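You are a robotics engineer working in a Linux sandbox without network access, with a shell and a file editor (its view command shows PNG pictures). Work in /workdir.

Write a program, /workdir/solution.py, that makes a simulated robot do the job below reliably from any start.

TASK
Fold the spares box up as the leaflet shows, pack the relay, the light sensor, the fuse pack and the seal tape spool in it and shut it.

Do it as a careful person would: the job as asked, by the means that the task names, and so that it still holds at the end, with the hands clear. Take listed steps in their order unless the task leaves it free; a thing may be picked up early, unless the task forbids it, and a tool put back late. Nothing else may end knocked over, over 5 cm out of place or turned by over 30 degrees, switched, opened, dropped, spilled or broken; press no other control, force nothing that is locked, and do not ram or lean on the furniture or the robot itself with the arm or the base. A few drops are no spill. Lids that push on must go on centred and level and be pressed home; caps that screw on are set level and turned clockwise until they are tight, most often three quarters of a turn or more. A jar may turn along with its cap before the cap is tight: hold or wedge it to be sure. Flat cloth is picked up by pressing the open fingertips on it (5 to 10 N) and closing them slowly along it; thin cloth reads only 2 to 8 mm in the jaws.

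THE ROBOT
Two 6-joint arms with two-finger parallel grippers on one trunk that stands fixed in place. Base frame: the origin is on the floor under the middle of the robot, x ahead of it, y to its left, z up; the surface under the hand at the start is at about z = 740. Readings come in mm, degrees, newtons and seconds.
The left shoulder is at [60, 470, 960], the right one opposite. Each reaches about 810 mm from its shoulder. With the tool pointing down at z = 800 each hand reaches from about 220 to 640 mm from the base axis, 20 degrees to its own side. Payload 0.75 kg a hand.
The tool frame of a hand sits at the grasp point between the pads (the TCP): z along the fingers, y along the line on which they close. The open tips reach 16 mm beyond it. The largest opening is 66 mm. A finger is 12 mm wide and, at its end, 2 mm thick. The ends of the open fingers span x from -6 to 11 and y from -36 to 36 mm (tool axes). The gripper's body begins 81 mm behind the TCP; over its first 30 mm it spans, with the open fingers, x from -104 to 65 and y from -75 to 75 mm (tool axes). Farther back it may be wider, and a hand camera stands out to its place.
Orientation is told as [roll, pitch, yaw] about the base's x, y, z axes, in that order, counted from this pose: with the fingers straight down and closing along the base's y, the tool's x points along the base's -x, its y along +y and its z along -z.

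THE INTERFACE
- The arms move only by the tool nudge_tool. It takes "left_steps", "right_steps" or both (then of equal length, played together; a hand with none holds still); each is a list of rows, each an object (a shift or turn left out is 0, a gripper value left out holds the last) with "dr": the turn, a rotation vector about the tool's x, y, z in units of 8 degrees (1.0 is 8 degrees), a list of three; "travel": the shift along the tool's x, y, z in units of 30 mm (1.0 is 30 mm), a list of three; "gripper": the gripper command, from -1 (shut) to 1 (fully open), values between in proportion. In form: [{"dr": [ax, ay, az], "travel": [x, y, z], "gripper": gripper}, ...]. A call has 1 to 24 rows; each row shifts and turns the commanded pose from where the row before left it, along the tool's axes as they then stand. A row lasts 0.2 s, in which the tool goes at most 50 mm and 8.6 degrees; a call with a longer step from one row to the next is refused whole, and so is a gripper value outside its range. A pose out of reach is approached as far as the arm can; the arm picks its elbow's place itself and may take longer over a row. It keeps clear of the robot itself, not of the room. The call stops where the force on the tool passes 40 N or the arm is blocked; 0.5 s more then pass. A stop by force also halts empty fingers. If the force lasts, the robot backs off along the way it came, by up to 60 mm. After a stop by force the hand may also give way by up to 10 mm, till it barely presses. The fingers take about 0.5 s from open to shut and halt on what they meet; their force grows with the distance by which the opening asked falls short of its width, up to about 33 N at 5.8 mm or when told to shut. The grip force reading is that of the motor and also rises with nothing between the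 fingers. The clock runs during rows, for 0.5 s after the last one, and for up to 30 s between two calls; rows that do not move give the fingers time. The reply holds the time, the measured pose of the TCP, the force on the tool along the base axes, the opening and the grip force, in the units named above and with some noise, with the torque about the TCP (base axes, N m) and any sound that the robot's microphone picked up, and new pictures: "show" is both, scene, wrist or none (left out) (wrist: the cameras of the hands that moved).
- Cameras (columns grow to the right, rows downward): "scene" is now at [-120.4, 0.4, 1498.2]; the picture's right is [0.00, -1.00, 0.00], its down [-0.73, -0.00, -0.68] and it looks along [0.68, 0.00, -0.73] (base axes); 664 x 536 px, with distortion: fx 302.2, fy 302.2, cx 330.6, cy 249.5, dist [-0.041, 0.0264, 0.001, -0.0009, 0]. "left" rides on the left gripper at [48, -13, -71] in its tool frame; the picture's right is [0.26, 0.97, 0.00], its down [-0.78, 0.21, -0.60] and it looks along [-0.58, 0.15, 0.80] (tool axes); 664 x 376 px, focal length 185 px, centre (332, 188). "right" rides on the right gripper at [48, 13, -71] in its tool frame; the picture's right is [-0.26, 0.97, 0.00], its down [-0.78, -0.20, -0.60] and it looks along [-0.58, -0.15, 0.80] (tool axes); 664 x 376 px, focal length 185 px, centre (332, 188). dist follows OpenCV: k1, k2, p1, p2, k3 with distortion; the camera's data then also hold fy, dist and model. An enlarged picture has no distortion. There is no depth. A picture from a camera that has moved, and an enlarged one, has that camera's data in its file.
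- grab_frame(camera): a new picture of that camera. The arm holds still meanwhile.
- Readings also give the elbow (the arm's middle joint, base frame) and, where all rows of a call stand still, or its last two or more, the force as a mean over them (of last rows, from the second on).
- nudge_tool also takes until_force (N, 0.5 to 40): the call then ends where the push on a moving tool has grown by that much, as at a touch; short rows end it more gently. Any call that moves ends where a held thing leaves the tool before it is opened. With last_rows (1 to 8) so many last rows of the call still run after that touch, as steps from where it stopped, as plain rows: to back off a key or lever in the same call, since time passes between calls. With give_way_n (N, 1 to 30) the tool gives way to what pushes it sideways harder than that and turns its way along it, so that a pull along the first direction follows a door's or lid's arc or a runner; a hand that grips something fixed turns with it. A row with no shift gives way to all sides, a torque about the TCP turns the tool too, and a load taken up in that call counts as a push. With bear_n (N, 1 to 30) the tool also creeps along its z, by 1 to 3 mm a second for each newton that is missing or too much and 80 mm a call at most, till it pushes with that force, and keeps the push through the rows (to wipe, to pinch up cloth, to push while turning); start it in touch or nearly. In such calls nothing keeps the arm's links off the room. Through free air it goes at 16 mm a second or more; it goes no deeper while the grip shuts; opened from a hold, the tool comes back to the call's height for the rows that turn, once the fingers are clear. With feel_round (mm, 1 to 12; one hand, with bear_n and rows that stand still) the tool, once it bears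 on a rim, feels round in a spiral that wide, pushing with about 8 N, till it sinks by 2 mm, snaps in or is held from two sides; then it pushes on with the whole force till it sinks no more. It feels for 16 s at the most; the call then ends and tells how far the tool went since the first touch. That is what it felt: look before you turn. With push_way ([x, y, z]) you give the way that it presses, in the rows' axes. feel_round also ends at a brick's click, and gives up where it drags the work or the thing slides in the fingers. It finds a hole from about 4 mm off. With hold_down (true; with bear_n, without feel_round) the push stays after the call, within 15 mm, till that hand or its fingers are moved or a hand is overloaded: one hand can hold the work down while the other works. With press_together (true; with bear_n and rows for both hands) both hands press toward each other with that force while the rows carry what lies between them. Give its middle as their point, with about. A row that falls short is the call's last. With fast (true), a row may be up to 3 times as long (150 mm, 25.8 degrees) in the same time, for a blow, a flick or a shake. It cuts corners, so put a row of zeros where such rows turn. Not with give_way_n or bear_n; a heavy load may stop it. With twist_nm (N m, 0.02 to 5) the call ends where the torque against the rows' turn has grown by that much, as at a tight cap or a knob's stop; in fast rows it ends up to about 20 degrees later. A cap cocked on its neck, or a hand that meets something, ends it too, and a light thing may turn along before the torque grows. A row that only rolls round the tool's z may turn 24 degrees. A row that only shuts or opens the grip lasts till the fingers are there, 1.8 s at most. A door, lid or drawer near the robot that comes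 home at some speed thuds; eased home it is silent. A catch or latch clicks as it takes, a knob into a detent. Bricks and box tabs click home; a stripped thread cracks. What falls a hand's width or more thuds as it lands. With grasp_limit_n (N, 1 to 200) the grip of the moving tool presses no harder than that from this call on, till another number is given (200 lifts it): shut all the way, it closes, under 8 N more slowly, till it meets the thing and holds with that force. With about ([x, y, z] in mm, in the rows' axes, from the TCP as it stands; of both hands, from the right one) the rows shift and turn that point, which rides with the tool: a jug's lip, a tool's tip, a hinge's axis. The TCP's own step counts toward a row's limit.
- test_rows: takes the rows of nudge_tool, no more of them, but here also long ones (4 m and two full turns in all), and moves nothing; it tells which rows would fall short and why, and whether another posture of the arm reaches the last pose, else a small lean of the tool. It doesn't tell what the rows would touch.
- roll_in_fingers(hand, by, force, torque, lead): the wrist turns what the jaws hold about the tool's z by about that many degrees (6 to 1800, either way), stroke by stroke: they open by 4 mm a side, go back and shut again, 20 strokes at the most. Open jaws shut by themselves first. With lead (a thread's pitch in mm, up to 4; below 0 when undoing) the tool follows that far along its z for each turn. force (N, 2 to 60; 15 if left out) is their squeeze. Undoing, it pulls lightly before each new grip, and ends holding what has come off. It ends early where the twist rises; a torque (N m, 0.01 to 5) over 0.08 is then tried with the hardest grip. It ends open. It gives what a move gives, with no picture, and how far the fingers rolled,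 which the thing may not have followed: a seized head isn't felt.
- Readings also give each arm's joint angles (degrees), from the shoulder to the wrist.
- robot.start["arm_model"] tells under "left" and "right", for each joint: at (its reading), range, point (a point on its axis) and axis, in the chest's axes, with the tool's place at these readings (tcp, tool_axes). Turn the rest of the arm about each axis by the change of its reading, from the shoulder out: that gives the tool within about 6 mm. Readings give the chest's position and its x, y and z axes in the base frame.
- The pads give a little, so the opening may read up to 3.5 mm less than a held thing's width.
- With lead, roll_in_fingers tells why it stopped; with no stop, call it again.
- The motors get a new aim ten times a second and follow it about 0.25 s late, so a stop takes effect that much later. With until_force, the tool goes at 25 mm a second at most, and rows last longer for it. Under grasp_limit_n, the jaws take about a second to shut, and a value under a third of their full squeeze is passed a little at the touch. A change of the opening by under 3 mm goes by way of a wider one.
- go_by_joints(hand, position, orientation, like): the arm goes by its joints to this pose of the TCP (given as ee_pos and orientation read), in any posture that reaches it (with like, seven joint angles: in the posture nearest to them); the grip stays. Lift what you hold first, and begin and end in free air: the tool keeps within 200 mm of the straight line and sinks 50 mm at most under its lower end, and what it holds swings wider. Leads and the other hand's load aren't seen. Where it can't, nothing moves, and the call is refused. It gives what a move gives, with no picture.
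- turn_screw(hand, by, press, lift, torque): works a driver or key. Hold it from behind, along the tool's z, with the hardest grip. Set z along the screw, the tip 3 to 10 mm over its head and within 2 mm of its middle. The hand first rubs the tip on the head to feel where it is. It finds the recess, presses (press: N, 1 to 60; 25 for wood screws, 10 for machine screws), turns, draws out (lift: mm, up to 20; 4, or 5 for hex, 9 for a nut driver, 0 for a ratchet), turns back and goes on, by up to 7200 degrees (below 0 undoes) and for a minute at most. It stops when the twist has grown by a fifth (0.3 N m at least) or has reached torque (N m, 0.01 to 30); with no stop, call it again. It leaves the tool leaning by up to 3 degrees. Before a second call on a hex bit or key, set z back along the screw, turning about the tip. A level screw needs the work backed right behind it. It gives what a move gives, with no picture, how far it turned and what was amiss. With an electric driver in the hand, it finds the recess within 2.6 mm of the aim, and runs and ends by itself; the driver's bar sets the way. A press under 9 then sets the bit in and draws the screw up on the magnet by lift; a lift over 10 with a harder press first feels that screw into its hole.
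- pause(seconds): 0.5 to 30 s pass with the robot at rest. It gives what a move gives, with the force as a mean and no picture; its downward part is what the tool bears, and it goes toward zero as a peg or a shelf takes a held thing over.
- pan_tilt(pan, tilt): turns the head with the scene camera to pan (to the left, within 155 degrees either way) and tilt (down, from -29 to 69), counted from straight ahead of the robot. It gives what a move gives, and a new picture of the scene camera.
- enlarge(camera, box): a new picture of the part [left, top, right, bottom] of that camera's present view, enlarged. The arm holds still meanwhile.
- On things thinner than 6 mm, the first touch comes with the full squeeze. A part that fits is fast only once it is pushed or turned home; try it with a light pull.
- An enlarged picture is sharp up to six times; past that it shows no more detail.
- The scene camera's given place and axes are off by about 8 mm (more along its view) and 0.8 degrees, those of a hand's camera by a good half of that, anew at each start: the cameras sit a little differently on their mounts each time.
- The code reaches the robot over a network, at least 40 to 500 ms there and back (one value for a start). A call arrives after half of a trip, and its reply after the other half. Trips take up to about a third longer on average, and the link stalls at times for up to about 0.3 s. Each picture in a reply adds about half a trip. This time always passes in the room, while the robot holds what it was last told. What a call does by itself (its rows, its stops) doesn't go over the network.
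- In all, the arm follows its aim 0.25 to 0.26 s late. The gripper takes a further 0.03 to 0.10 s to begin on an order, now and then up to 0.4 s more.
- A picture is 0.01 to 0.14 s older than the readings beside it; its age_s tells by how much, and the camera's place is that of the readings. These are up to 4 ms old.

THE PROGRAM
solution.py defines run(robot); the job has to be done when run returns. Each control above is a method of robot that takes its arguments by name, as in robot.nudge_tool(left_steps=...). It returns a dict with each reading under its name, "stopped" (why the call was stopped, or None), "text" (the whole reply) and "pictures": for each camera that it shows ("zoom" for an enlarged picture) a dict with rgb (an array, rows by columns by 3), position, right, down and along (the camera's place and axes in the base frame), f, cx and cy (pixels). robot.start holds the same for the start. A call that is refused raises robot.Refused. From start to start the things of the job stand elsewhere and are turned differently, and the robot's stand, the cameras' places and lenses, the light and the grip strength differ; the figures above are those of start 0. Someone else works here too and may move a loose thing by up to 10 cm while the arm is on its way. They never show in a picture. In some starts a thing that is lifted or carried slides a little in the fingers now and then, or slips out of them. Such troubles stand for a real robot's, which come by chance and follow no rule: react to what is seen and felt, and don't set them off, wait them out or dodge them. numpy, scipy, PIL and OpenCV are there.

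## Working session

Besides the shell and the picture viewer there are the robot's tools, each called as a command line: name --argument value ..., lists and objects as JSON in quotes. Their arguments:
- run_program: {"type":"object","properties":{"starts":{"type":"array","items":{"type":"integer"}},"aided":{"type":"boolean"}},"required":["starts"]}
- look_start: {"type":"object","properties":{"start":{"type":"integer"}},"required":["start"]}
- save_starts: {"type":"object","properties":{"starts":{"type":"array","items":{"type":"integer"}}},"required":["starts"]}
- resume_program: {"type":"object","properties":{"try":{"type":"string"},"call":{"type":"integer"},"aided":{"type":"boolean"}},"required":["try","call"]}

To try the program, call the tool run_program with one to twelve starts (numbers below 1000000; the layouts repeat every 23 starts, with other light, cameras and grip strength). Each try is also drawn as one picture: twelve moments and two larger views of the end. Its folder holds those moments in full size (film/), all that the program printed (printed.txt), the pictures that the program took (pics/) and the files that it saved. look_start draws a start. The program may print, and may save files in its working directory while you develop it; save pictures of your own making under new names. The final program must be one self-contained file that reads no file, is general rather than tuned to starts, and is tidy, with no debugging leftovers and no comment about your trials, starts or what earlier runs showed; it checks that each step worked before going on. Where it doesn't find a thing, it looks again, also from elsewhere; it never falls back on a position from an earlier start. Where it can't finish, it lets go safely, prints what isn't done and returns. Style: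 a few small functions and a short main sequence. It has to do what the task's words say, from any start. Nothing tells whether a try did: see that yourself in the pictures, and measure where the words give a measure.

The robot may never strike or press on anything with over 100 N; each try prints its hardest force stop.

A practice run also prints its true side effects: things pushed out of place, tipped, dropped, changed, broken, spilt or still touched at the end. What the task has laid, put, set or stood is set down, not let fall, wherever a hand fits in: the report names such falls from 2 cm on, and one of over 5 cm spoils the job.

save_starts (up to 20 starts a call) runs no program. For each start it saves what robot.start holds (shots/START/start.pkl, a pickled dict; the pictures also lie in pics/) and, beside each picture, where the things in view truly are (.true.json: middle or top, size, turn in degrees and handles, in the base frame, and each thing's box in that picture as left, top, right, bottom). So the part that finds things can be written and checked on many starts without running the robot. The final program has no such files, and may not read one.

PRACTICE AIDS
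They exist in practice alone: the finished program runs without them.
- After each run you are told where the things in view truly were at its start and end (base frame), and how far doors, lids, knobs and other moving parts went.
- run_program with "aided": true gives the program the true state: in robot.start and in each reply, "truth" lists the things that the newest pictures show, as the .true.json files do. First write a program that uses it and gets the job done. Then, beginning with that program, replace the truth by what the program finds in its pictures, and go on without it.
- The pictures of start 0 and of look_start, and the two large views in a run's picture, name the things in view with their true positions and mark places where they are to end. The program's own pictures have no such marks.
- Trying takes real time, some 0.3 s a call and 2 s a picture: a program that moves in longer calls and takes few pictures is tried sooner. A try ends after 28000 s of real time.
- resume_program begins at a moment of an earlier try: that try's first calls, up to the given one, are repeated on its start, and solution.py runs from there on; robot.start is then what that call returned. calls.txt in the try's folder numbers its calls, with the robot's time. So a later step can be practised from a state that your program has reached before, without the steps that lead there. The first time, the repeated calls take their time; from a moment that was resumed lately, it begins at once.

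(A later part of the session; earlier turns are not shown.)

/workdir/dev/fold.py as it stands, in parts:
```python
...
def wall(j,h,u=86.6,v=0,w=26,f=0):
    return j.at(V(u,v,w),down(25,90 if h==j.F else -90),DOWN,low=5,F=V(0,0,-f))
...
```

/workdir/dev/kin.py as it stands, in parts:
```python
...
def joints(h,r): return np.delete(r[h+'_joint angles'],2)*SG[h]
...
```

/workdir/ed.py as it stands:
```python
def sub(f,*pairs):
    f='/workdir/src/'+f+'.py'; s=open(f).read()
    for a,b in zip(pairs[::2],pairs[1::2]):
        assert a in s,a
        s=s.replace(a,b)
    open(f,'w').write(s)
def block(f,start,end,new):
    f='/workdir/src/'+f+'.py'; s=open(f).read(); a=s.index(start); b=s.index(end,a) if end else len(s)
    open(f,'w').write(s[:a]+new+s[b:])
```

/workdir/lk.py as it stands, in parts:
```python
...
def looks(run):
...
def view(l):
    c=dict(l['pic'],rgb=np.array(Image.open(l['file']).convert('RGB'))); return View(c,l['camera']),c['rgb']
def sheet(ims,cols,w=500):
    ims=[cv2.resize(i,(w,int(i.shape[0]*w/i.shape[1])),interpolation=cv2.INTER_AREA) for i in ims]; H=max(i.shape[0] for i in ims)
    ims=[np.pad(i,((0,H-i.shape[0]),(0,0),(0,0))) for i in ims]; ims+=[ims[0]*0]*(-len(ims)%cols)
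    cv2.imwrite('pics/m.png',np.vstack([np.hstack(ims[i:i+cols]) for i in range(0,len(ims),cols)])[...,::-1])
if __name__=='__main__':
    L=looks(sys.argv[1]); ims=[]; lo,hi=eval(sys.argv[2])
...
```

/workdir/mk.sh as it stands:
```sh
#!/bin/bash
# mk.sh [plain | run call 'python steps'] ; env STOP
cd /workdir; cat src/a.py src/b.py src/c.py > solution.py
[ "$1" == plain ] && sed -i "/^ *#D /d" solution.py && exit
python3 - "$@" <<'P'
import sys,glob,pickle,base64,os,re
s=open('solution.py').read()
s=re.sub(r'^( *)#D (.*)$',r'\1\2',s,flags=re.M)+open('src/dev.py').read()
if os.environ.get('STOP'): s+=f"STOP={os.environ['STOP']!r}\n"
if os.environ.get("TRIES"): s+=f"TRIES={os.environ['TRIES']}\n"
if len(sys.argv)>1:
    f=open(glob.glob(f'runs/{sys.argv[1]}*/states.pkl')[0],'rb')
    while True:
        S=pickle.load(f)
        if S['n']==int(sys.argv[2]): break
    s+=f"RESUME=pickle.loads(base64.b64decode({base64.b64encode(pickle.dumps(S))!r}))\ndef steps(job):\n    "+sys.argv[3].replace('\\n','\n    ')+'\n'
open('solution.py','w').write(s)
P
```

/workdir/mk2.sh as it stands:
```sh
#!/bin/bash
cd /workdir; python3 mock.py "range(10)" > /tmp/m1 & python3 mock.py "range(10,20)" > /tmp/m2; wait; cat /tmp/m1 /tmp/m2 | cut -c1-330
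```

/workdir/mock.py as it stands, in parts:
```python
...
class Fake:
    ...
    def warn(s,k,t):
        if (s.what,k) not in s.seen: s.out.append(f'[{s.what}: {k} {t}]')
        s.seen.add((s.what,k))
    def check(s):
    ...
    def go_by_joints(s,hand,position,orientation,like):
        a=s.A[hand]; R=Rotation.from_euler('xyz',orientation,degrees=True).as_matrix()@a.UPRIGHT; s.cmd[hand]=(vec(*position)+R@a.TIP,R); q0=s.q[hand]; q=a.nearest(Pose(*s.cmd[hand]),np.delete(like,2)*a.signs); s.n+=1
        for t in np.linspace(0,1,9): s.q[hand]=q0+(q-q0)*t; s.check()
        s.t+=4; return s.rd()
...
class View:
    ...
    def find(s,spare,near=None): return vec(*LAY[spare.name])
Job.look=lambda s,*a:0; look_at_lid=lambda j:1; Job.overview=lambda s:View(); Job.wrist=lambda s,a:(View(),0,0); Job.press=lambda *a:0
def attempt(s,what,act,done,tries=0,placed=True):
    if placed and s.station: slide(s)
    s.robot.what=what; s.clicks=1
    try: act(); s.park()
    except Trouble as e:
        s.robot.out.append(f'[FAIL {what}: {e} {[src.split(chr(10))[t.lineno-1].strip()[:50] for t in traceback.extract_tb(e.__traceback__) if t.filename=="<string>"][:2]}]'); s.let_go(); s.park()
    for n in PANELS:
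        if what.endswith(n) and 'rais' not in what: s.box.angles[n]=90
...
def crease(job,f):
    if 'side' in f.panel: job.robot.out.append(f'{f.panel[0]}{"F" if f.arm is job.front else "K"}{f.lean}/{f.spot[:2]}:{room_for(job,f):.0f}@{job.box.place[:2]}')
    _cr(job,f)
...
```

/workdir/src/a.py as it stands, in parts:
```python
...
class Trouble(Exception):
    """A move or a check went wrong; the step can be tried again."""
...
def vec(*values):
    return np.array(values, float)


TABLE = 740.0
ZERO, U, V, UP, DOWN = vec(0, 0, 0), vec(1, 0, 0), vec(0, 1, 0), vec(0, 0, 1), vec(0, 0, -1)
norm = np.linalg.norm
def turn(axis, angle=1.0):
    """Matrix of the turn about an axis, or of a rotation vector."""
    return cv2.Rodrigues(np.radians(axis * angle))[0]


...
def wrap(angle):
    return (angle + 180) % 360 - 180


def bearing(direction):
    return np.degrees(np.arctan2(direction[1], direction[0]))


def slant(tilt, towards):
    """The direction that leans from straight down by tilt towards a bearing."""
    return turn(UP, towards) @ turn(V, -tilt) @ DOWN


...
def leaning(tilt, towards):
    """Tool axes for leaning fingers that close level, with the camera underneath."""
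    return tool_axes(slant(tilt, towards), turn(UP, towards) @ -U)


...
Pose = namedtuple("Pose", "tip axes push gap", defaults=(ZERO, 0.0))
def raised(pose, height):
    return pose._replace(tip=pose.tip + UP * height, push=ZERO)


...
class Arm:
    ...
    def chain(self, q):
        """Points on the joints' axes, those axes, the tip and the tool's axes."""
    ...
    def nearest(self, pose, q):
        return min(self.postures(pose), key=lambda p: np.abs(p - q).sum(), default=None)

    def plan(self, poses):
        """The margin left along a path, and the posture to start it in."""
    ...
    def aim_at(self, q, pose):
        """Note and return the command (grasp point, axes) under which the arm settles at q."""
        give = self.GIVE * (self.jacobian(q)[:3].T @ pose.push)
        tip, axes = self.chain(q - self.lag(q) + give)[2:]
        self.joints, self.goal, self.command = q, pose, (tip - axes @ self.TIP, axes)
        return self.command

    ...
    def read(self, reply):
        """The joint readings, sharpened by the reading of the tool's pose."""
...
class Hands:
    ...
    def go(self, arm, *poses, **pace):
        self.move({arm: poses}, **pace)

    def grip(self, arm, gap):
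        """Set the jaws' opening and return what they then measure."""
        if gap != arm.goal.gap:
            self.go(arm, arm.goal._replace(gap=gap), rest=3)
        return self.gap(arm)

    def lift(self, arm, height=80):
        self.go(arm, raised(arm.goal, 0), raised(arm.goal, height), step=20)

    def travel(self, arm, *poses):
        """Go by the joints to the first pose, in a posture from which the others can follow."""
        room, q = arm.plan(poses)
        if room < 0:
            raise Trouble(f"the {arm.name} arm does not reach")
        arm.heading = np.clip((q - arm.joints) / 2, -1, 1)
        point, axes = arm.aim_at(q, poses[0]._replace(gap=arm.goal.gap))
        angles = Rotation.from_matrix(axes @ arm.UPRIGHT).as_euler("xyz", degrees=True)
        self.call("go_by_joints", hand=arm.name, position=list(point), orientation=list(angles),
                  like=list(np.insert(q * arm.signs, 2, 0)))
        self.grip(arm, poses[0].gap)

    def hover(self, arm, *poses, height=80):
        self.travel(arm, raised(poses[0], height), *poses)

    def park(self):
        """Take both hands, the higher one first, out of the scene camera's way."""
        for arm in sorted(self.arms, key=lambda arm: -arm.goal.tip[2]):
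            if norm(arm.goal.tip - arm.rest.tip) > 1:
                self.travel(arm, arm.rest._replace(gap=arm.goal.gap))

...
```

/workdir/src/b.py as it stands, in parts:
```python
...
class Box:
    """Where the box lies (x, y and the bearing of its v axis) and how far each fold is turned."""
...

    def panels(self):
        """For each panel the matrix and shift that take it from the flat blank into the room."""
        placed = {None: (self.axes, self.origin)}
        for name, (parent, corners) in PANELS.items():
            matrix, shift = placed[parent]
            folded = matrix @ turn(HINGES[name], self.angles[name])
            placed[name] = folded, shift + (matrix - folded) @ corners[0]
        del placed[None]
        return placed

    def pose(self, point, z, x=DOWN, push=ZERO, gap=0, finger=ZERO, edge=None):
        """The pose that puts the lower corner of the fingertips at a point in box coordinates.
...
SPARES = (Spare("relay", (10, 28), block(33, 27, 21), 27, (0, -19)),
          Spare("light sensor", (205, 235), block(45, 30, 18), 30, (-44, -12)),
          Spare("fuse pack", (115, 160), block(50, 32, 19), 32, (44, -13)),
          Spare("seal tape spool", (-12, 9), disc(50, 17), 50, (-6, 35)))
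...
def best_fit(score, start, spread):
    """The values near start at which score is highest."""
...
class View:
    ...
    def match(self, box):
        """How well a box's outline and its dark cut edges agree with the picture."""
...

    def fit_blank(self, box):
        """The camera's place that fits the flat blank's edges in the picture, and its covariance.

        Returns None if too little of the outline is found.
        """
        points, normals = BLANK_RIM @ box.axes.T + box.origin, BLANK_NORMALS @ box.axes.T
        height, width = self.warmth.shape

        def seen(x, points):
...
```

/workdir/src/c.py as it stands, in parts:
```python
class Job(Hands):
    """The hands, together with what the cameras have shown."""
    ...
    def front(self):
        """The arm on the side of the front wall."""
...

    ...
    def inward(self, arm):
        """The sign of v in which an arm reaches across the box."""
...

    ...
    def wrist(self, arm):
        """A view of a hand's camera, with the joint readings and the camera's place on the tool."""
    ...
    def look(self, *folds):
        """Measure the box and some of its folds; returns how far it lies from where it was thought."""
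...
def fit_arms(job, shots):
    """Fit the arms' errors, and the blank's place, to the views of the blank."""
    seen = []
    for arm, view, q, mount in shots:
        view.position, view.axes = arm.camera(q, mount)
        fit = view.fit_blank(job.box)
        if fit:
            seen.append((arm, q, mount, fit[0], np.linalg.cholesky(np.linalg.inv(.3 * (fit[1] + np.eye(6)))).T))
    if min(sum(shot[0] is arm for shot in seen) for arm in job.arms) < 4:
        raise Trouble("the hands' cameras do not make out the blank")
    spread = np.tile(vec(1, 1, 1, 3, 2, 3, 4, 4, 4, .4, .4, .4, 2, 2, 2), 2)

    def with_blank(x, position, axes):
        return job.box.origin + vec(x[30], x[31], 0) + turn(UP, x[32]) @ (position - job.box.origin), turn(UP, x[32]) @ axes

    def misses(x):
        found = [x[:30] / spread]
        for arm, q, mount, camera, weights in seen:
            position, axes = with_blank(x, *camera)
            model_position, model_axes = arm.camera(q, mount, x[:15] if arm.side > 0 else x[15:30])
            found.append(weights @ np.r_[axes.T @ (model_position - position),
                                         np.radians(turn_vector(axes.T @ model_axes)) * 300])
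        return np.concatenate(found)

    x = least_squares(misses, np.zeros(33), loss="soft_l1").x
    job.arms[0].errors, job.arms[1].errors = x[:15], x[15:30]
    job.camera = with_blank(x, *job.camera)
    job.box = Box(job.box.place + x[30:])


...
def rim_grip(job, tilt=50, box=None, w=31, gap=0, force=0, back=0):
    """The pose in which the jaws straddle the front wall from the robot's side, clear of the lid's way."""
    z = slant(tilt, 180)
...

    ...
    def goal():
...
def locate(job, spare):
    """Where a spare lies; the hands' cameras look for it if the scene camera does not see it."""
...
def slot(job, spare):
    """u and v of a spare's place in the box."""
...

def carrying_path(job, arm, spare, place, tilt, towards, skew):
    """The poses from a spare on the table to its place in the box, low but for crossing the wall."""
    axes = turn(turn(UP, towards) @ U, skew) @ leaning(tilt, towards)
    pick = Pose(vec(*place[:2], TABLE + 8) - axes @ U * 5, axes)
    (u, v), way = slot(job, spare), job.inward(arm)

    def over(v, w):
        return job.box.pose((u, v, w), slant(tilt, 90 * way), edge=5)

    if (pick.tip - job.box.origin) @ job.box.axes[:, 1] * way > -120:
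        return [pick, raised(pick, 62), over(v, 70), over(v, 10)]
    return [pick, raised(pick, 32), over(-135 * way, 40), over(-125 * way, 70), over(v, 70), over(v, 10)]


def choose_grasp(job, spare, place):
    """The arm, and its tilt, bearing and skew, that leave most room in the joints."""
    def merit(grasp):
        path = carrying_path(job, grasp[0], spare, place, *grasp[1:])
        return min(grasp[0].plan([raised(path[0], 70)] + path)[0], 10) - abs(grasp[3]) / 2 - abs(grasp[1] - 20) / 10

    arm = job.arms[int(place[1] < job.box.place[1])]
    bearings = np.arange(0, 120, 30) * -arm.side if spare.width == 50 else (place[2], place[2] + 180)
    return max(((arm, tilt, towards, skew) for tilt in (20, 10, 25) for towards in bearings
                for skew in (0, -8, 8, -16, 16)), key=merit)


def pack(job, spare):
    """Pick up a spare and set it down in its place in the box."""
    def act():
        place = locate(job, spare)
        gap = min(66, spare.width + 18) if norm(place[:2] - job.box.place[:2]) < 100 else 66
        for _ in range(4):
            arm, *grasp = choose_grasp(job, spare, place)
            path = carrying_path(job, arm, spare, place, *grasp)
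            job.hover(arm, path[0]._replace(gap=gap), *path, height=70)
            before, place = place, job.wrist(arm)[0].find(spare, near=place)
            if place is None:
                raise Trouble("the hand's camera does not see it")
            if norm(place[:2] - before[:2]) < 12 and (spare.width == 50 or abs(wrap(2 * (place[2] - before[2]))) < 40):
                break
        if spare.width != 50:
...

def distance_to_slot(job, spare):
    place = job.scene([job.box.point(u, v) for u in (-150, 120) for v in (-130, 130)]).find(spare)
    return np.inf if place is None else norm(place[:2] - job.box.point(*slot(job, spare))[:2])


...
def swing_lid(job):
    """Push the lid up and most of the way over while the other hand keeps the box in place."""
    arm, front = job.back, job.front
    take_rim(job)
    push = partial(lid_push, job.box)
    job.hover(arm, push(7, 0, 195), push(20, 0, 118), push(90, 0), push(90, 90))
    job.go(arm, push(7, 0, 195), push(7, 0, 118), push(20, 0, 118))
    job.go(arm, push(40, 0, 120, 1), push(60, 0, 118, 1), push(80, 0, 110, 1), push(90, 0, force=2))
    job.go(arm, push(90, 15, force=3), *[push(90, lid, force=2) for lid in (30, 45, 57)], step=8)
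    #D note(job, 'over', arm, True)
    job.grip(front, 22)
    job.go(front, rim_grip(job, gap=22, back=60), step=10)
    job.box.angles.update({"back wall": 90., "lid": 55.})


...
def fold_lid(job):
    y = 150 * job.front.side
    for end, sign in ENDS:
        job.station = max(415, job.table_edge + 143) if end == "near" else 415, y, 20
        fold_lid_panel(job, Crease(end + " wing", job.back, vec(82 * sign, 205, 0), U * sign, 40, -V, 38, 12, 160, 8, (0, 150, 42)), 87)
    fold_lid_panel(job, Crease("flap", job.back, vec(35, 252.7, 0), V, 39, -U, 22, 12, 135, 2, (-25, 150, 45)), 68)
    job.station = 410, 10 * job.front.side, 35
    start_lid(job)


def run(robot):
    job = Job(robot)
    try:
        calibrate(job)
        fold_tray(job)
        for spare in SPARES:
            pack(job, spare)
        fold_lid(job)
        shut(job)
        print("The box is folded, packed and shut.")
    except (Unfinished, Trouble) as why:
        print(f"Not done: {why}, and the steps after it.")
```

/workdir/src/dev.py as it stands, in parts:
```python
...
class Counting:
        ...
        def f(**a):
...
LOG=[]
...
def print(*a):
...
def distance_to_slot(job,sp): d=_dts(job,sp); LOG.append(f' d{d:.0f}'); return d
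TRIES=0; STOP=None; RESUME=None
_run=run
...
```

View /workdir/pics/m.png

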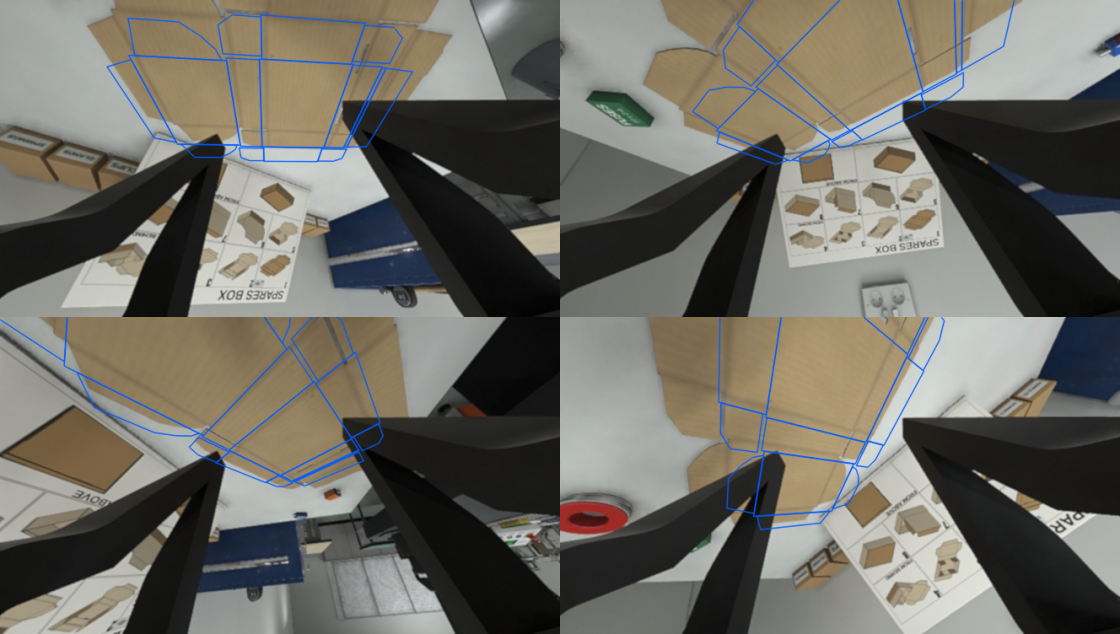

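```bash
cd /workdir && sed -n 476,485p runs/074_start37/calls.txt | tr '\n' ';'; echo; sed -n 476,486p runs/074_start38/calls.txt | tr '\n' ';'; echo;  sed -n 277,318p runs/074_start40/calls.txt | tr '\n' ';'; echo; sed -n 267,285p runs/074_start34/calls.txt | tr '\n' ';'; grep -ho "|over B[^|]*|ready" runs/074*/log.txt; python3 - <<'E'
from lk import *
F=[f for f in sorted(glob.glob('runs/074_start40/pics/*.png')) if 277<int(f.split('/')[-1][:3])<320 ]
print([f.split('/')[-1] for f in F])
l=[l for l in looks('074_start37') if 474<l['n']<486]
ims=[np.array(Image.open(f).convert('RGB'))[:420] for f in F if 'left' in f or Image.open(f).size[1]<450][:9]+[view(x)[1][:420] for x in l]
sheet(ims,3,440)
E
```

```text
476 1031.9 s nudge_tool;477 1035.8 s nudge_tool;478 1038.2 s nudge_tool;479 1040.3 s nudge_tool;480 1044.7 s go_by_joints;481 1046.6 s nudge_tool;482 1047.0 s enlarge;483 1049.7 s enlarge;484 1054.0 s nudge_tool;485 1057.0 s nudge_tool;
476 841.1 s nudge_tool;477 845.3 s nudge_tool;478 848.9 s nudge_tool;479 850.5 s nudge_tool;480 852.3 s nudge_tool;481 856.2 s go_by_joints;482 857.7 s nudge_tool;483 857.8 s enlarge;484 861.8 s nudge_tool;485 864.4 s nudge_tool;486 866.4 s nudge_tool;
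277 538.1 s enlarge;278 540.9 s enlarge;279 543.8 s go_by_joints;280 545.0 s pause;281 545.2 s grab_frame;282 547.5 s nudge_tool;283 549.4 s nudge_tool;284 554.9 s nudge_tool;285 556.4 s nudge_tool;286 558.5 s nudge_tool;287 559.5 s go_by_joints;288 561.4 s go_by_joints;289 561.6 s enlarge;290 562.5 s enlarge;291 562.9 s enlarge;292 566.8 s go_by_joints;293 568.5 s nudge_tool;294 569.7 s pause;295 569.9 s grab_frame;296 572.4 s nudge_tool;297 574.1 s nudge_tool;298 579.8 s nudge_tool;299 582.6 s nudge_tool;300 584.1 s nudge_tool;301 585.0 s go_by_joints;302 587.1 s go_by_joints;303 587.3 s enlarge;304 588.2 s enlarge;305 589.0 s enlarge;306 592.1 s go_by_joints;307 593.8 s nudge_tool;308 595.1 s pause;309 595.3 s grab_frame;310 599.7 s go_by_joints;311 600.9 s pause;312 601.1 s grab_frame;313 603.9 s go_by_joints;314 605.1 s pause;315 605.3 s grab_frame;316 608.3 s go_by_joints;317 609.5 s pause;318 609.7 s grab_frame;
267 505.5 s enlarge;268 508.3 s enlarge;269 511.2 s go_by_joints;270 512.4 s pause;271 512.5 s grab_frame;272 515.0 s nudge_tool;273 516.8 s nudge_tool;274 518.9 s nudge_tool;275 519.8 s go_by_joints;276 521.8 s go_by_joints;277 522.0 s enlarge;278 522.8 s enlarge;279 523.1 s enlarge;280 526.0 s go_by_joints;281 527.8 s nudge_tool;282 529.0 s pause;283 529.1 s grab_frame;284 531.3 s nudge_tool;285 533.2 s nudge_tool;|over B-5,0,1 e-3,4,0 F4,6,4 li:57 ns:89 nw:101 moved20 bw:89 li:55 nw:96 |ready
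|over B-5,2,-1 e-4,5,-1 F5,7,3 li:58 nw:104 moved26 bw:89 li:56 nw:97 |ready
|over B-4,5,1 e-2,3,-1 F4,7,5 iw:94 li:59 nw:103 moved22 bw:87 nw:97 |ready
|over B-5,2,0 e-2,4,0 F3,6,4 li:57 ns:89 nw:102 moved18 bw:89 nw:98 |ready
|over B-3,3,-1 e-6,5,0 F4,7,4 iw:92 li:57 nw:103 [moved 53] moved53 bw:90 li:53 nw:98 wt:87 |ready
|over B-6,2,0 e-3,4,-1 F4,7,5 li:58 nw:101 moved17 bw:90 li:55 nw:98 |ready
|over B-6,3,1 e-1,3,-1 F4,8,4 li:58 ns:89 nw:100 ERR[ 0.7 0.8 -1.2] moved25 bw:90 li:53 |ready
|over B-4,1,1 e-4,5,0 F4,8,4 iw:95 li:58 ns:89 nw:102 ERR[ 2.3 0.9 -0.5] moved23 bw:89 nw:98 wt:85 |ready
|over B-4,3,0 e-4,5,-1 F3,7,3 li:58 ns:89 nw:102 ERR[ 2.3 0.4 -0.3] moved22 bw:88 nw:97 wt:85 |ready
['286_zoom.png', '289_zoom.png', '293_zoom.png', '318_zoom.png', '319_zoom.png']
```

View /workdir/pics/m.png

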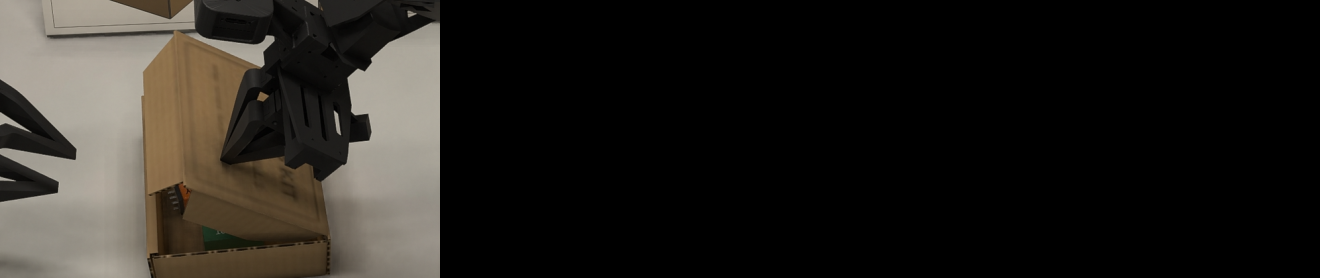

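```bash
cd /workdir && cat > pc.py <<'E'
from lk import *
def pics(run):
    C=[int(l.split()[0]) for l in open(f'runs/{run}/calls.txt') if l.split()[-1] in('enlarge','grab_frame')]
    F=[f for f in sorted(glob.glob(f'runs/{run}/pics/*.png')) if '/000_' not in f]
    assert len(C)==len(F),(len(C),len(F))
    return dict(zip(C,F))
if __name__=='__main__':
    P=pics(sys.argv[1]); ims=[]
    for n in eval(sys.argv[2]):
        im=np.array(Image.open(P[n]).convert('RGB')); cv2.putText(im,str(n),(5,25),0,.9,(255,0,0),2); ims.append(im)
    sheet(ims,int(sys.argv[3]),int(sys.argv[4]))
E
python3 pc.py 074_start40 "(281,295,304,309,312,315,318,327)" 3 440
cat > t3.py <<'E'
exec(open('mock.py').read().split('import builtins')[0])
LAY=pickle.load(open('lay.pkl','rb'))[14]
for y in (-20,10,40):
  for x in (385,410,435):
    f=Fake(); job=Job(f); job.box=Box((x,y,-90)); a=job.front
    p0=rim_grip(job,gap=22,back=60); room,q0=a.plan([raised(rim_grip(job),60),rim_grip(job),p0]); q0=a.nearest(p0,q0)
    tuck=lambda v,w: job.box.pose((0, v, w), slant(62, 90), U, gap=42, finger=DOWN, edge=5)
    r,q1=a.plan([tuck(-150, 90), tuck(-115, 45), tuck(-69, 45), tuck(-69, 25)])
    print(x,y,q0,q1,[tuple(((a.chain(q0+(q1-q0)*t)[2]-job.box.origin)@job.box.axes).round().astype(int).tolist()) for t in (0,.2,.4,.6,.8)])
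E
python3 t3.py
```

```text
385 -20 [ -81.   35.  101.   65.   56. -126.] [-26.  28. 117. -93.  53.  50.] [(91, -68, 73), (99, -163, 22), (140, -196, 3), (154, -172, 18), (104, -135, 58)]
410 -20 [ -77.   36.  100.   66.   55. -124.] [-24.  31. 111. -90.  54.  46.] [(91, -68, 73), (98, -159, 22), (135, -191, 1), (148, -170, 14), (100, -135, 54)]
435 -20 [ -74.   37.   99.   67.   53. -122.] [-23.  34. 106. -87.  55.  42.] [(91, -68, 73), (96, -155, 22), (130, -187, -1), (141, -168, 10), (96, -136, 51)]
385 10 [ -80.   32.  109.   68.   54. -130.] [-21.  27. 120. -91.  55.  51.] [(91, -68, 73), (97, -169, 26), (140, -205, 6), (157, -179, 18), (108, -137, 57)]
410 10 [ -77.   32.  108.   70.   53. -128.] [-20.  30. 114. -88.  56.  48.] [(91, -68, 73), (96, -165, 26), (135, -200, 4), (151, -177, 14), (104, -138, 53)]
435 10 [ -73.   33.  106.   71.   51. -126.] [-19.  32. 108. -85.  57.  44.] [(91, -68, 73), (95, -161, 26), (130, -196, 2), (145, -175, 10), (100, -138, 49)]
385 40 [ -79.   28.  116.   71.   53. -134.] [-17.  26. 122. -88.  58.  53.] [(91, -68, 73), (95, -174, 30), (140, -213, 10), (161, -186, 19), (111, -139, 56)]
410 40 [ -75.   29.  115.   73.   51. -132.] [-16.  29. 116. -85.  59.  49.] [(91, -68, 73), (94, -170, 30), (136, -209, 8), (155, -184, 15), (108, -140, 52)]
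435 40 [ -72.   30.  113.   75.   49. -131.] [-15.  31. 110. -82.  60.  46.] [(91, -68, 73), (92, -167, 30), (131, -204, 6), (148, -182, 11), (103, -140, 48)]
```

View /workdir/pics/m.png

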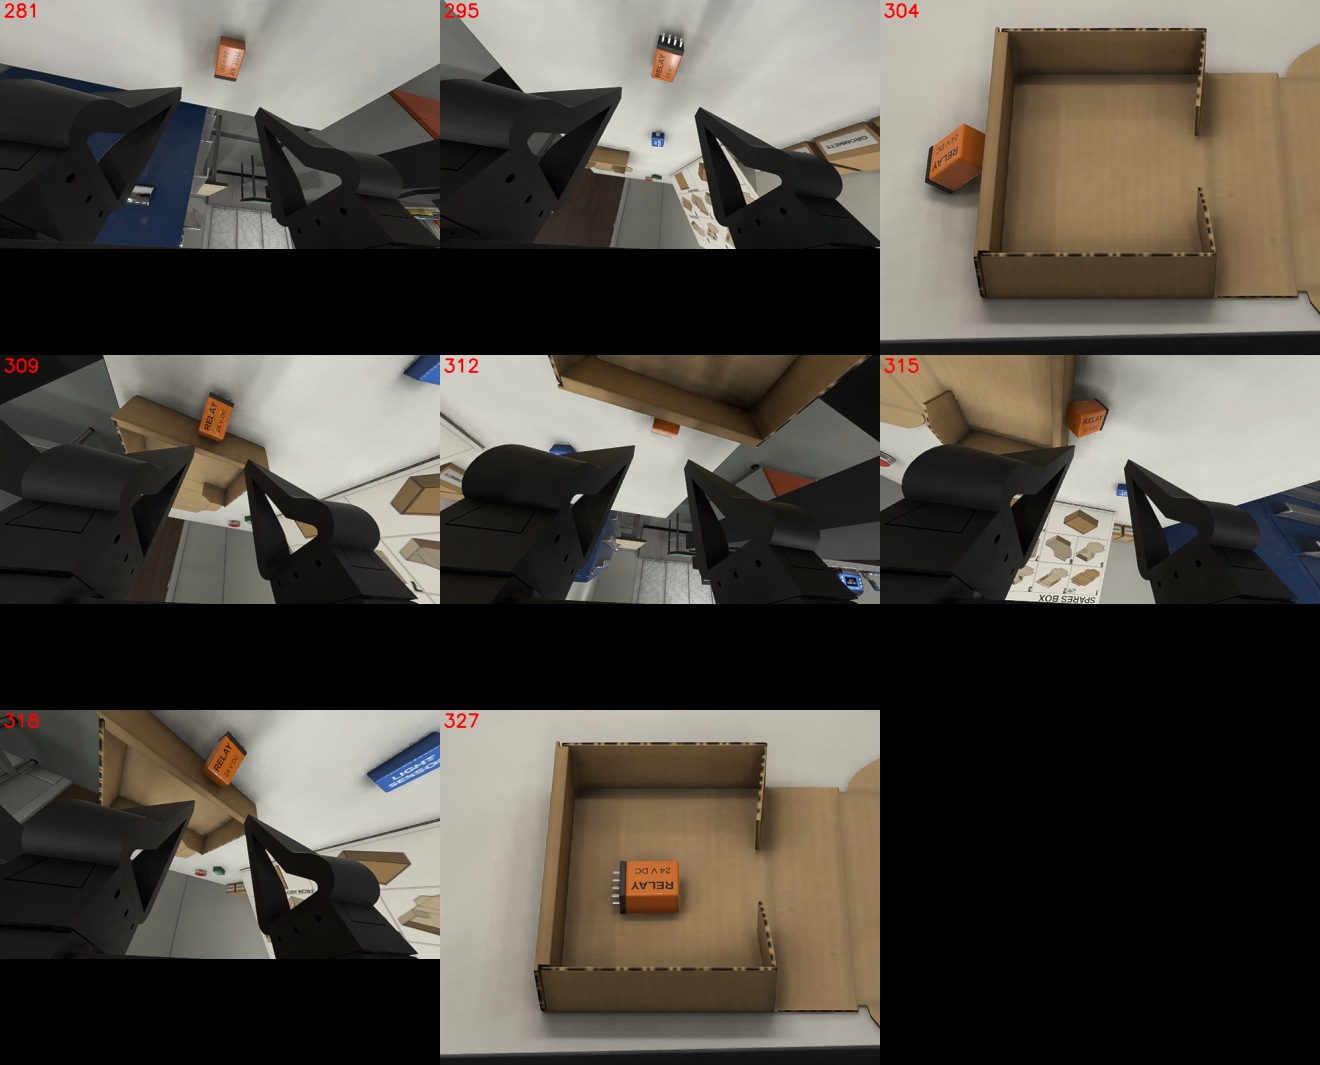

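```bash
cd /workdir && python3 - <<'E'
s=open('mock.py').read()
s=s.replace("        for t in np.linspace(0,1,9): s.q[hand]=q0+(q-q0)*t; s.check()","""        Z=[a.chain(q0+(q-q0)*t)[2][2] for t in np.linspace(0,1,21)]
        if min(Z)<min(Z[0],Z[-1])-5: s.warn('dip',[int(z-740) for z in (Z[0],min(Z),Z[-1])])
        for t in np.linspace(0,1,9): s.q[hand]=q0+(q-q0)*t; s.check()""")
s=s.replace("    if 'side' in f.panel: job","    if 0: job")
open('mock.py','w').write(s)
E
sed -i 's/cut -c1-330/cut -c1-420/' mk2.sh; ./mk2.sh
```

```text
0 372 939 [cal: dip [150, 124, 130]] [8, 8] [shutting the lid: dip [73, 3, 108]]
1 371 941 [cal: dip [150, 124, 129]] [9, 8] [shutting the lid: dip [73, 3, 108]]
2 370 933 [cal: dip [149, 122, 130]] [8, 8] [shutting the lid: dip [73, 3, 108]]
3 380 956 [cal: dip [150, 122, 130]] [8, 8] ligh25,0 [packing the light sensor: left far [643. 225. 860.]] fuse10,0 [shutting the lid: dip [73, 3, 108]]
4 370 934 [cal: dip [110, 104, 109]] [9, 7] [shutting the lid: dip [73, 3, 108]]
5 370 932 [cal: dip [149, 122, 130]] [8, 8] rela10,0 fuse10,0 [shutting the lid: dip [73, 3, 108]]
6 380 965 [cal: dip [149, 124, 129]] [9, 9] rela10,0 [shutting the lid: dip [73, 3, 108]]
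7 377 947 [cal: dip [149, 124, 130]] [8, 7] [shutting the lid: dip [73, 3, 108]]
8 369 931 [cal: dip [150, 123, 129]] [8, 8] [shutting the lid: dip [73, 3, 108]]
9 370 937 [cal: dip [150, 122, 130]] [8, 8] [shutting the lid: dip [73, 3, 108]]
10 376 948 [cal: dip [149, 123, 129]] [8, 8] [shutting the lid: dip [73, 3, 108]]
11 367 927 [cal: dip [150, 123, 130]] [8, 6] ligh20,-8 [packing the light sensor: left far [640. 226. 866.]] [shutting the lid: dip [73, 3, 108]]
12 378 951 [cal: dip [150, 122, 130]] [8, 8] rela10,0 [shutting the lid: dip [73, 3, 108]]
13 368 927 [cal: dip [150, 122, 130]] [7, 8] fuse10,0 [shutting the lid: dip [73, 3, 108]]
14 370 932 [cal: dip [150, 122, 130]] [8, 8] rela10,0 [shutting the lid: dip [73, 3, 108]]
15 376 946 [cal: dip [149, 124, 130]] [8, 7] fuse10,0 [shutting the lid: dip [73, 3, 108]]
16 370 934 [cal: dip [150, 122, 130]] [8, 8] [shutting the lid: dip [73, 3, 108]]
17 386 973 [cal: dip [149, 123, 129]] [8, 8] fuse25,16 [packing the fuse pack: right far [ 667. -215.  818.]] [shutting the lid: dip [73, 3, 108]]
18 369 932 [cal: dip [150, 120, 130]] [9, 6] rela25,0 [shutting the lid: dip [73, 3, 108]]
19 370 933 [cal: dip [149, 122, 130]] [8, 8] rela10,0 fuse10,0 [shutting the lid: dip [73, 3, 108]]
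```

```bash
cd /workdir && python3 - <<'E'
from ed import *
sub('a','''            raise Trouble(f"the {arm.name} arm does not reach")
        arm.heading = np.clip((q - arm.joints) / 2, -1, 1)
''','''            raise Trouble(f"the {arm.name} arm does not reach")
        heights = [arm.chain(joints)[2][2] for joints in np.linspace(arm.joints, q, 12)]
        if min(heights) < min(heights[0] - 15, heights[-1] - 15, TABLE + 100):
            self.lift(arm, 60)
            self.swing(arm, arm.rest, arm.plan([arm.rest])[1])
        self.swing(arm, poses[0], q)
        self.grip(arm, poses[0].gap)

    def swing(self, arm, pose, q):
        arm.heading = np.clip((q - arm.joints) / 2, -1, 1)
''','point, axes = arm.aim_at(q, poses[0]._replace(gap=arm.goal.gap))','point, axes = arm.aim_at(q, pose._replace(gap=arm.goal.gap))',
'''                  like=list(np.insert(q * arm.signs, 2, 0)))
        self.grip(arm, poses[0].gap)
''','''                  like=list(np.insert(q * arm.signs, 2, 0)))
''','''            self.lift(arm, 60)
            self.swing(arm, arm.rest''','''            self.swing(arm, arm.rest''',
'''        """Go by the joints to the first pose, in a posture from which the others can follow."""
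''','''        """Go by the joints to the first pose, in a posture from which the others can follow.

        Where that would swing the hand low, it goes by way of its resting place.
        """
''')
sub('b','''    def fit_blank(self, box):''','''    def aim(self, box):
        """Turn the camera till the box's outline roughly matches the picture."""
        axes = self.axes

        def score(x):
            self.axes = axes @ turn(x)
            return self.match(box)
        self.axes = axes @ turn(best_fit(score, ZERO, vec(4, 4, 4)))

    def fit_blank(self, box):''')
sub('c','''        fit = view.fit_blank(job.box)
        if fit:''','''        view.aim(job.box)
        fit = view.fit_blank(job.box)
        if fit:''','rim_grip(job, gap=22, back=60)','rim_grip(job, gap=22, back=75)')
block('c','def carrying_path','def distance_to_slot','''def carrying_path(job, arm, spare, place, tilt, towards, skew):
    """The poses from a spare on the table to its place in the box, low but for crossing the wall."""
    axes = turn(turn(UP, towards) @ U, skew) @ leaning(tilt, towards)
    pick = Pose(vec(*place[:2], TABLE + 8) - axes @ U * 5, axes)
    (u, v), way = slot(job, spare), job.inward(arm)

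    def over(v, w):
        return job.box.pose((u, v, w), slant(tilt, 90 * way), edge=5)

    if job.box.spot(place)[1] * way > -140:
        return [pick, raised(pick, 68), over(v, 76), over(v, 10)]
    return [pick, raised(pick, 32), over(-135 * way, 40), over(-125 * way, 76), over(v, 76), over(v, 10)]


def choose_grasp(job, spare, place):
    """The arm, and its tilt, bearing and skew, that leave most room in the joints."""
    def merit(grasp):
        tilt, towards, skew = grasp
        path = carrying_path(job, arm, spare, place, *grasp)
        return (min(arm.plan([raised(path[0], 70)] + path)[0], 10) - abs(skew) / 2 - abs(tilt - 20) / 10
                - max(0, abs(wrap(towards + 90 * arm.side)) - 90) / 30)

    arm = job.arms[int(place[1] < job.box.place[1])]
    bearings = np.arange(0, 120, 30) * -arm.side if spare.width == 50 else (place[2], place[2] + 180)
    return (arm, *max(product((20, 10, 25), bearings, (0, -8, 8, -16, 16)), key=merit))


def way_from_wall(job, place):
    """The shift that gives the jaws room beside a spare that has fallen by a wall of the tray."""
    spot, half = job.box.spot(place), vec(86.6, 68.2, 0)
    outside = spot - np.clip(spot, -half, half)
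    if outside.any():
        return job.box.axes @ outside * max(0, 60 / norm(outside) - 1)
    return job.box.axes @ (np.clip(spot, np.minimum(45 - half, 0), np.maximum(half - 45, 0)) - spot)


def drag(job, place, way):
    """Press the shut fingertips on a spare and draw it along."""
    def path(tilt):
        axes = leaning(tilt, bearing(-way))
        top = Pose(vec(*place[:2], TABLE + 20) - axes @ U * 8, axes, DOWN * 6)
        end = top._replace(tip=top.tip + way, push=top.push + way * 2 / norm(way))
        return [raised(top, 70), raised(top, 12), top, end, raised(end, 70)]

    arm, tilt = max(product(job.arms, (15, 25, 5)), key=lambda pair: min(pair[0].plan(path(pair[1]))[0], 10))
    job.travel(arm, *path(tilt))
    job.go(arm, *path(tilt)[1:], step=8)
    job.park()


def take(job, spare, place):
    """Look at a spare from close by and grip it; returns the arm and the path into the box."""
    gap = min(66, spare.width + 18) if norm(job.box.spot(place)) < 110 else 66
    for _ in range(4):
        arm, tilt, towards, skew = choose_grasp(job, spare, place)
        path = carrying_path(job, arm, spare, place, tilt, towards, skew)
        job.hover(arm, path[0]._replace(gap=66), *path, height=70)
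        before, place = place, job.wrist(arm)[0].find(spare, near=place)
        if place is None:
            raise Trouble("the hand's camera does not see it")
        askew = 0 if spare.width == 50 else wrap(2 * (place[2] - towards)) / 2
        path = carrying_path(job, arm, spare, place, tilt, towards + askew, skew)
        if norm(place[:2] - before[:2]) < 12 and abs(askew) < 20 and arm.plan(path)[0] > 0:
            break
    job.go(arm, raised(path[0], 60)._replace(gap=gap), path[0]._replace(gap=gap))
    if job.grip(arm, 0) < 15:
        raise Trouble("the jaws have missed it")
    return arm, path


def pack(job, spare):
    """Pick up a spare and set it down in its place in the box."""
    tries, laid = count(), False

    def act():
        nonlocal laid
        place, laid = locate(job, spare), False
        way = way_from_wall(job, place)
        if norm(way) > 20:
            drag(job, place, way)
            place = locate(job, spare)
        arm, path = take(job, spare, place)
        arm.loaded = True
        job.go(arm, *path[1:-1], step=15)
        job.go(arm, path[-1], step=8, rest=2)
        job.grip(arm, min(66, job.gap(arm) + 8))
        arm.loaded, laid = False, True
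        job.lift(arm, 80)

    def done():
        failed = next(tries)
        job.look()
        return (laid or failed > 1) and distance_to_slot(job, spare) < 18 + 3 * failed

    attempt(job, "packing the " + spare.name, act, done)


def pack_spares(job):
    """Pack the spares, then put right any that a later one has pushed aside."""
    for spare in SPARES:
        pack(job, spare)
    for spare in SPARES:
        if distance_to_slot(job, spare) > 30:
            pack(job, spare)


''')
sub('c','''        for spare in SPARES:
            pack(job, spare)
        fold_lid(job)''','''        pack_spares(job)
        fold_lid(job)''','''    for spare in SPARES:
        pack(job, spare)
    for spare in SPARES:
        if d''','''    job.station = *job.station[:2], 25
    for spare in SPARES:
        pack(job, spare)
    for spare in SPARES:
        if d''')
sub('b','''    def panels(self):''','''    def spot(self, place):
        """Box coordinates of a place on the table."""
        return (vec(*place[:2], TABLE) - self.origin) @ self.axes

    def panels(self):''')
sub('dev',"TRIES=0;","""def spoil(job,spare,u,v,w=76):
    place=locate(job,spare); arm,path=take(job,spare,place); end=path[-2]._replace(tip=path[-2].tip+job.box.axes@(vec(u,v,0)-vec(*slot(job,spare),0)))
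    job.go(arm,*path[1:-2],end,step=15); job.go(arm,raised(end,w-76)); job.grip(arm,min(66,job.gap(arm)+10)); job.lift(arm,40); job.park(); job.look(); print('spoilt',spare.name,job.box.spot(locate(job,spare)))
_drag=drag
def drag(job,place,way): _drag(job,place,way); LOG.append(f' drag{job.box.spot(place)[:2]}by{(way@job.box.axes)[:2]}')
_take=take
def take(job,spare,place): r=_take(job,spare,place); LOG.append(f' take{job.box.spot(r[1][0].tip)[:2]}g{job.gap(r[0]):.0f}'); return r
TRIES=0;""")
s=open('mock.py').read().replace("Job.look=lambda","distance_to_slot=lambda *a:0; Job.look=lambda"); open('mock.py','w').write(s)
E
./mk2.sh | sed 's/\[cal: dip [^]]*\]\]//'; ./mk.sh 074_start40 277 'job.station=(405,15,25)\nfor sp,a in zip(SPARES,((20,-92,62),(-62,-35,62),(30,95,50),(5,-10,70))):\n    spoil(job,sp,*a); pack(job,sp)\nfor sp in SPARES: distance_to_slot(job,sp)'
```

```text
0 372 940  [8, 8] [shutting the lid: left platform [208.  65. 844.]]
1 373 951  [9, 8] [shutting the lid: left platform [208.  65. 844.]]
2 371 938  [8, 8] [shutting the lid: left platform [208.  65. 844.]]
3 381 961  [8, 8] ligh25,0 [packing the light sensor: left far [643. 225. 860.]] fuse10,0 [shutting the lid: right platform [208. -65. 844.]]
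4 371 939  [9, 7] [shutting the lid: left platform [208.  65. 844.]]
5 371 937  [8, 8] rela10,0 fuse10,0 [shutting the lid: left platform [208.  65. 844.]]
6 382 972  [9, 9] rela10,0 [shutting the lid: left platform [208.  65. 844.]]
7 378 953  [8, 7] [shutting the lid: left platform [208.  65. 844.]]
8 370 936  [8, 8] [shutting the lid: left platform [208.  65. 844.]]
9 371 941  [8, 8] [shutting the lid: left platform [208.  65. 844.]]
10 377 953  [8, 8] [shutting the lid: left platform [208.  65. 844.]]
11 368 930  [8, 6] ligh20,-8 [packing the light sensor: left far [640. 226. 866.]] [shutting the lid: left platform [208.  65. 844.]]
12 379 956  [8, 8] rela10,0 [shutting the lid: left platform [208.  65. 844.]]
13 369 930  [7, 8] fuse10,0 [shutting the lid: left platform [208.  65. 844.]]
14 371 937  [8, 8] rela10,0 [shutting the lid: left platform [208.  65. 844.]]
15 377 951  [8, 7] fuse10,0 [shutting the lid: left platform [208.  65. 844.]]
16 371 938  [8, 8] [shutting the lid: left platform [208.  65. 844.]]
17 387 978  [8, 8] fuse25,16 [packing the fuse pack: right far [ 667. -215.  818.]] [shutting the lid: left platform [208.  65. 844.]]
18 370 937  [9, 6] rela25,0 [shutting the lid: right platform [208. -65. 844.]]
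19 371 939  [8, 8] rela10,0 fuse10,0 [shutting the lid: left platform [208.  65. 844.]]
```

```bash
cd /workdir && python3 - <<'E'
from ed import *
sub('c','job.station = 410, 10 * job.front.side, 35','job.station = 425, 10 * job.front.side, 30',
'''    job.go(front, rim_grip(job, gap=22, back=75), step=10)
''','''    clear = rim_grip(job, gap=22, back=50)
    job.go(front, clear, clear._replace(tip=clear.tip + job.box.axes @ vec(0, -70, 10)), step=10)
''')
E
python3 mock.py "[0,3,17,18]" | sed 's/\[cal: dip [^]]*\]\]//'; ./mk.sh 074_start40 277 'job.station=(405,15,25)\nfor sp,a in zip(SPARES,((20,-92,62),(-62,-35,62),(30,95,50),(5,-10,70))):\n    spoil(job,sp,*a); pack(job,sp)\nfor sp in SPARES: distance_to_slot(job,sp)'
```

```text
0 372 941  [8, 8]
3 381 962  [8, 8] ligh25,0 [packing the light sensor: left far [643. 225. 860.]] fuse10,0
17 387 979  [8, 8] fuse25,16 [packing the fuse pack: right far [ 667. -215.  818.]]
18 370 938  [9, 6] rela25,0
```

resume_program --try "074_start40" --call 277 --aided true

```text
start 40: the program ran to its end; ended at 676 s after 93 calls; force stops 0; side effects: none; picture: runs/075_start40/film.png
truly, at the start (base frame, mm): spares box middle [448.0, 21.0, 741.0], turned -159.0 degrees; relay middle [523.0, 423.0, 750.0], turned 92.0 degrees; spares box inside top [448.0, 19.0, 743.0], turned -159.0 degrees; light sensor middle [561.0, 229.0, 749.0], turned 103.0 degrees; fuse pack middle [667.0, -216.0, 749.0], turned 149.0 degrees; seal tape spool middle [640.0, -307.0, 748.0], turned 106.0 degrees; spares box right front ear middle [309.0, 71.0, 741.0], turned to -0.0 degrees (shut 90.0, open 0.0); spares box inner wall middle [393.0, 161.0, 741.0], turned to 0.0 degrees (shut 90.0, open 0.0); spares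 box wall top middle [403.0, 136.0, 741.0], turned to -0.0 degrees (shut 90.0, open 0.0); spares box front wall middle [413.0, 110.0, 741.0], turned to -0.0 degrees (shut 90.0, open 0.0); spares box right side middle [345.0, -19.0, 741.0], turned to 0.0 degrees (shut 90.0, open 0.0); spares box left front ear middle [515.0, 152.0, 741.0], turned to -0.0 degrees (shut 90.0, open 0.0); spares box left side middle [551.0, 61.0, 741.0], turned to 0.0 degrees (shut 90.0, open 0.0); spares box right back ear middle [380.0, -108.0, 741.0], turned to 0.0 degrees (shut 90.0, open 0.0); spares box back wall middle [483.0, -68.0, 741.0], turned to -0.0 degrees (shut 90.0, open 0.0); spares box left back ear middle [585.0, -27.0, 741.0], turned to 0.0 degrees (shut 90.0, open 0.0)
truly, at the end (base frame, mm): spares box middle [396.0, 12.0, 742.0], turned 176.0 degrees; relay middle [323.0, 163.0, 753.0], turned 8.0 degrees; spares box inside top [396.0, 10.0, 743.0], turned 176.0 degrees; light sensor middle [561.0, 229.0, 749.0], turned 103.0 degrees; fuse pack middle [667.0, -216.0, 749.0], turned 149.0 degrees; seal tape spool middle [640.0, -307.0, 748.0], turned 106.0 degrees; spares box inner wall middle [403.0, 127.0, 785.0], turned to 40.1 degrees (shut 90.0, open 0.0); spares box lid flap middle [379.0, -260.0, 742.0], turned to 0.3 degrees (shut 90.0, open 0.0); spares box right lid wing middle [285.0, -171.0, 742.0], turned to 0.1 degrees (shut 90.0, open 0.0); spares box right front ear middle [338.0, 85.0, 771.0], turned to 86.6 degrees (shut 90.0, open 0.0); spares box lid middle [385.0, -174.0, 742.0], turned to 0.0 degrees (shut 90.0, open 0.0); spares box wall top middle [404.0, 130.0, 759.0], turned to 44.1 degrees (shut 90.0, open 0.0); spares box right back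 ear middle [327.0, -50.0, 771.0], turned to 95.9 degrees (shut 90.0, open 0.0); spares box front wall middle [402.0, 106.0, 749.0], turned to 17.7 degrees (shut 90.0, open 0.0); spares box left lid wing middle [484.0, -183.0, 742.0], turned to 0.4 degrees (shut 90.0, open 0.0); spares box back wall middle [390.0, -84.0, 742.0], turned to -0.0 degrees (shut 90.0, open 0.0)
truly, parts that move: spares box right front ear turns from 90 (shut) to 0 (open) degrees: -0 at the start, -73.4 to 163.7 on the way, 86.6 at the end; spares box inner wall turns from 90 (shut) to 0 (open) degrees: 0 at the start, 0 to 84.9 on the way, 40.1 at the end; spares box wall top turns from 90 (shut) to 0 (open) degrees: -0 at the start, -0 to 92.9 on the way, 44.1 at the end; spares box front wall turns from 90 (shut) to 0 (open) degrees: -0 at the start, -0 to 91.3 on the way, 17.7 at the end; spares box right side turns from 90 (shut) to 0 (open) degrees: 0 at the start, 0 to 160.2 on the way, 77.6 at the end; spares box left front ear turns from 90 (shut) to 0 (open) degrees: -0 at the start, -56 to 165 on the way, 95.4 at the end; spares box left side turns from 90 (shut) to 0 (open) degrees: 0 at the start, 0 to 155 on the way, 89.9 at the end; spares box right back ear turns from 90 (shut) to 0 (open) degrees: 0 at the start, -76.6 to 166.1 on the way, 95.9 at the end
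take[-115.3 -392.7]g26 ERR[-3.9 1.4 1. ] moved29 [spoilt relay [ 92. -136.4 0. ]]
291 packing relay:
291 sliding box: ERR[-2.9 0.2 0.7] |held B-9,-3,3 e-1,0,0 F-1,-2,3 fbe:93 ffe:97 fw:16 iw:77 nfe:94 wt:81 |there B-16,-16,10 e-1,0,1 F1,-1,5 ffe:100 fw:22 nfe:100 |open B-14,-30,8 e-1,1,1 F-1,0,3 |up B-14,-30,8 e-1,1,-1 F0,0,-2 ffe:97 fw:35 iw:49 nfe:96 ns:89 wt:50 [moved 53] ERR[-3.7 0.9 0.8] moved53 [sliding the box: not yet] |held B-2,28,0 e-3,-1,1 F1,-2,7 fw:42 iw:38 nfe:72 ns:76 wt:64 tilt42 |there B-3,57,0 e-2,1,3 F0,-2,2 fw:1 iw:40 nfe:77 wt:50 |open B-4,57,0 e-2,2,1 F0,-1,1 fw:18 |up B-4,57,0 e-2,0,1 F0,0,-2 [moved 56] ERR[-4.8 1.7 0.9] moved56 [sliding the box: not yet] ERR[-2.4 0.3 0.4] |held B-1,0,0 e1,-1,-2 F0,-1,1 nfe:90 ns:78 wt:46 |there B4,5,-3 e2,-1,1 F0,1,1 nfe:87 tilt1 |open B4,4,-4 e2,-1,1 F-1,0,1 |up B4,3,-4 e1,2,1 F0,0,-1 wt:44 ERR[-3.8 0.8 1.1] moved18 [packing the relay: the hand's camera does not see it] ERR[-4. 0.9 1.1] [packing the relay: not yet] [packing the relay: the hand's camera does not see it] ERR[-4. 0.9 1.1] [packing the relay: not yet] [packing the relay: the hand's camera does not see it] ERR[-4. 0.9 1.1] dinf [packing the relay: not yet] [packing the relay: the hand's camera does not see it] ERR[-4. 0.9 1.1] dinf [packing the relay: not yet] [packing the relay: the hand's camera does not see it] ERR[-4. 1. 1.1] dinf [packing the relay: not yet] [Not done packing the relay]
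370 calls 674 s
```

```bash
cd /workdir && ./mk.sh 072_start2 272 'job.station=(405,15,25)\nfor sp,a in zip(SPARES,((20,-92,62),(-62,-35,62),(30,95,50),(5,-10,70))):\n    spoil(job,sp,*a); pack(job,sp)\nfor sp in SPARES: distance_to_slot(job,sp)'
```

```text
(no output)
```

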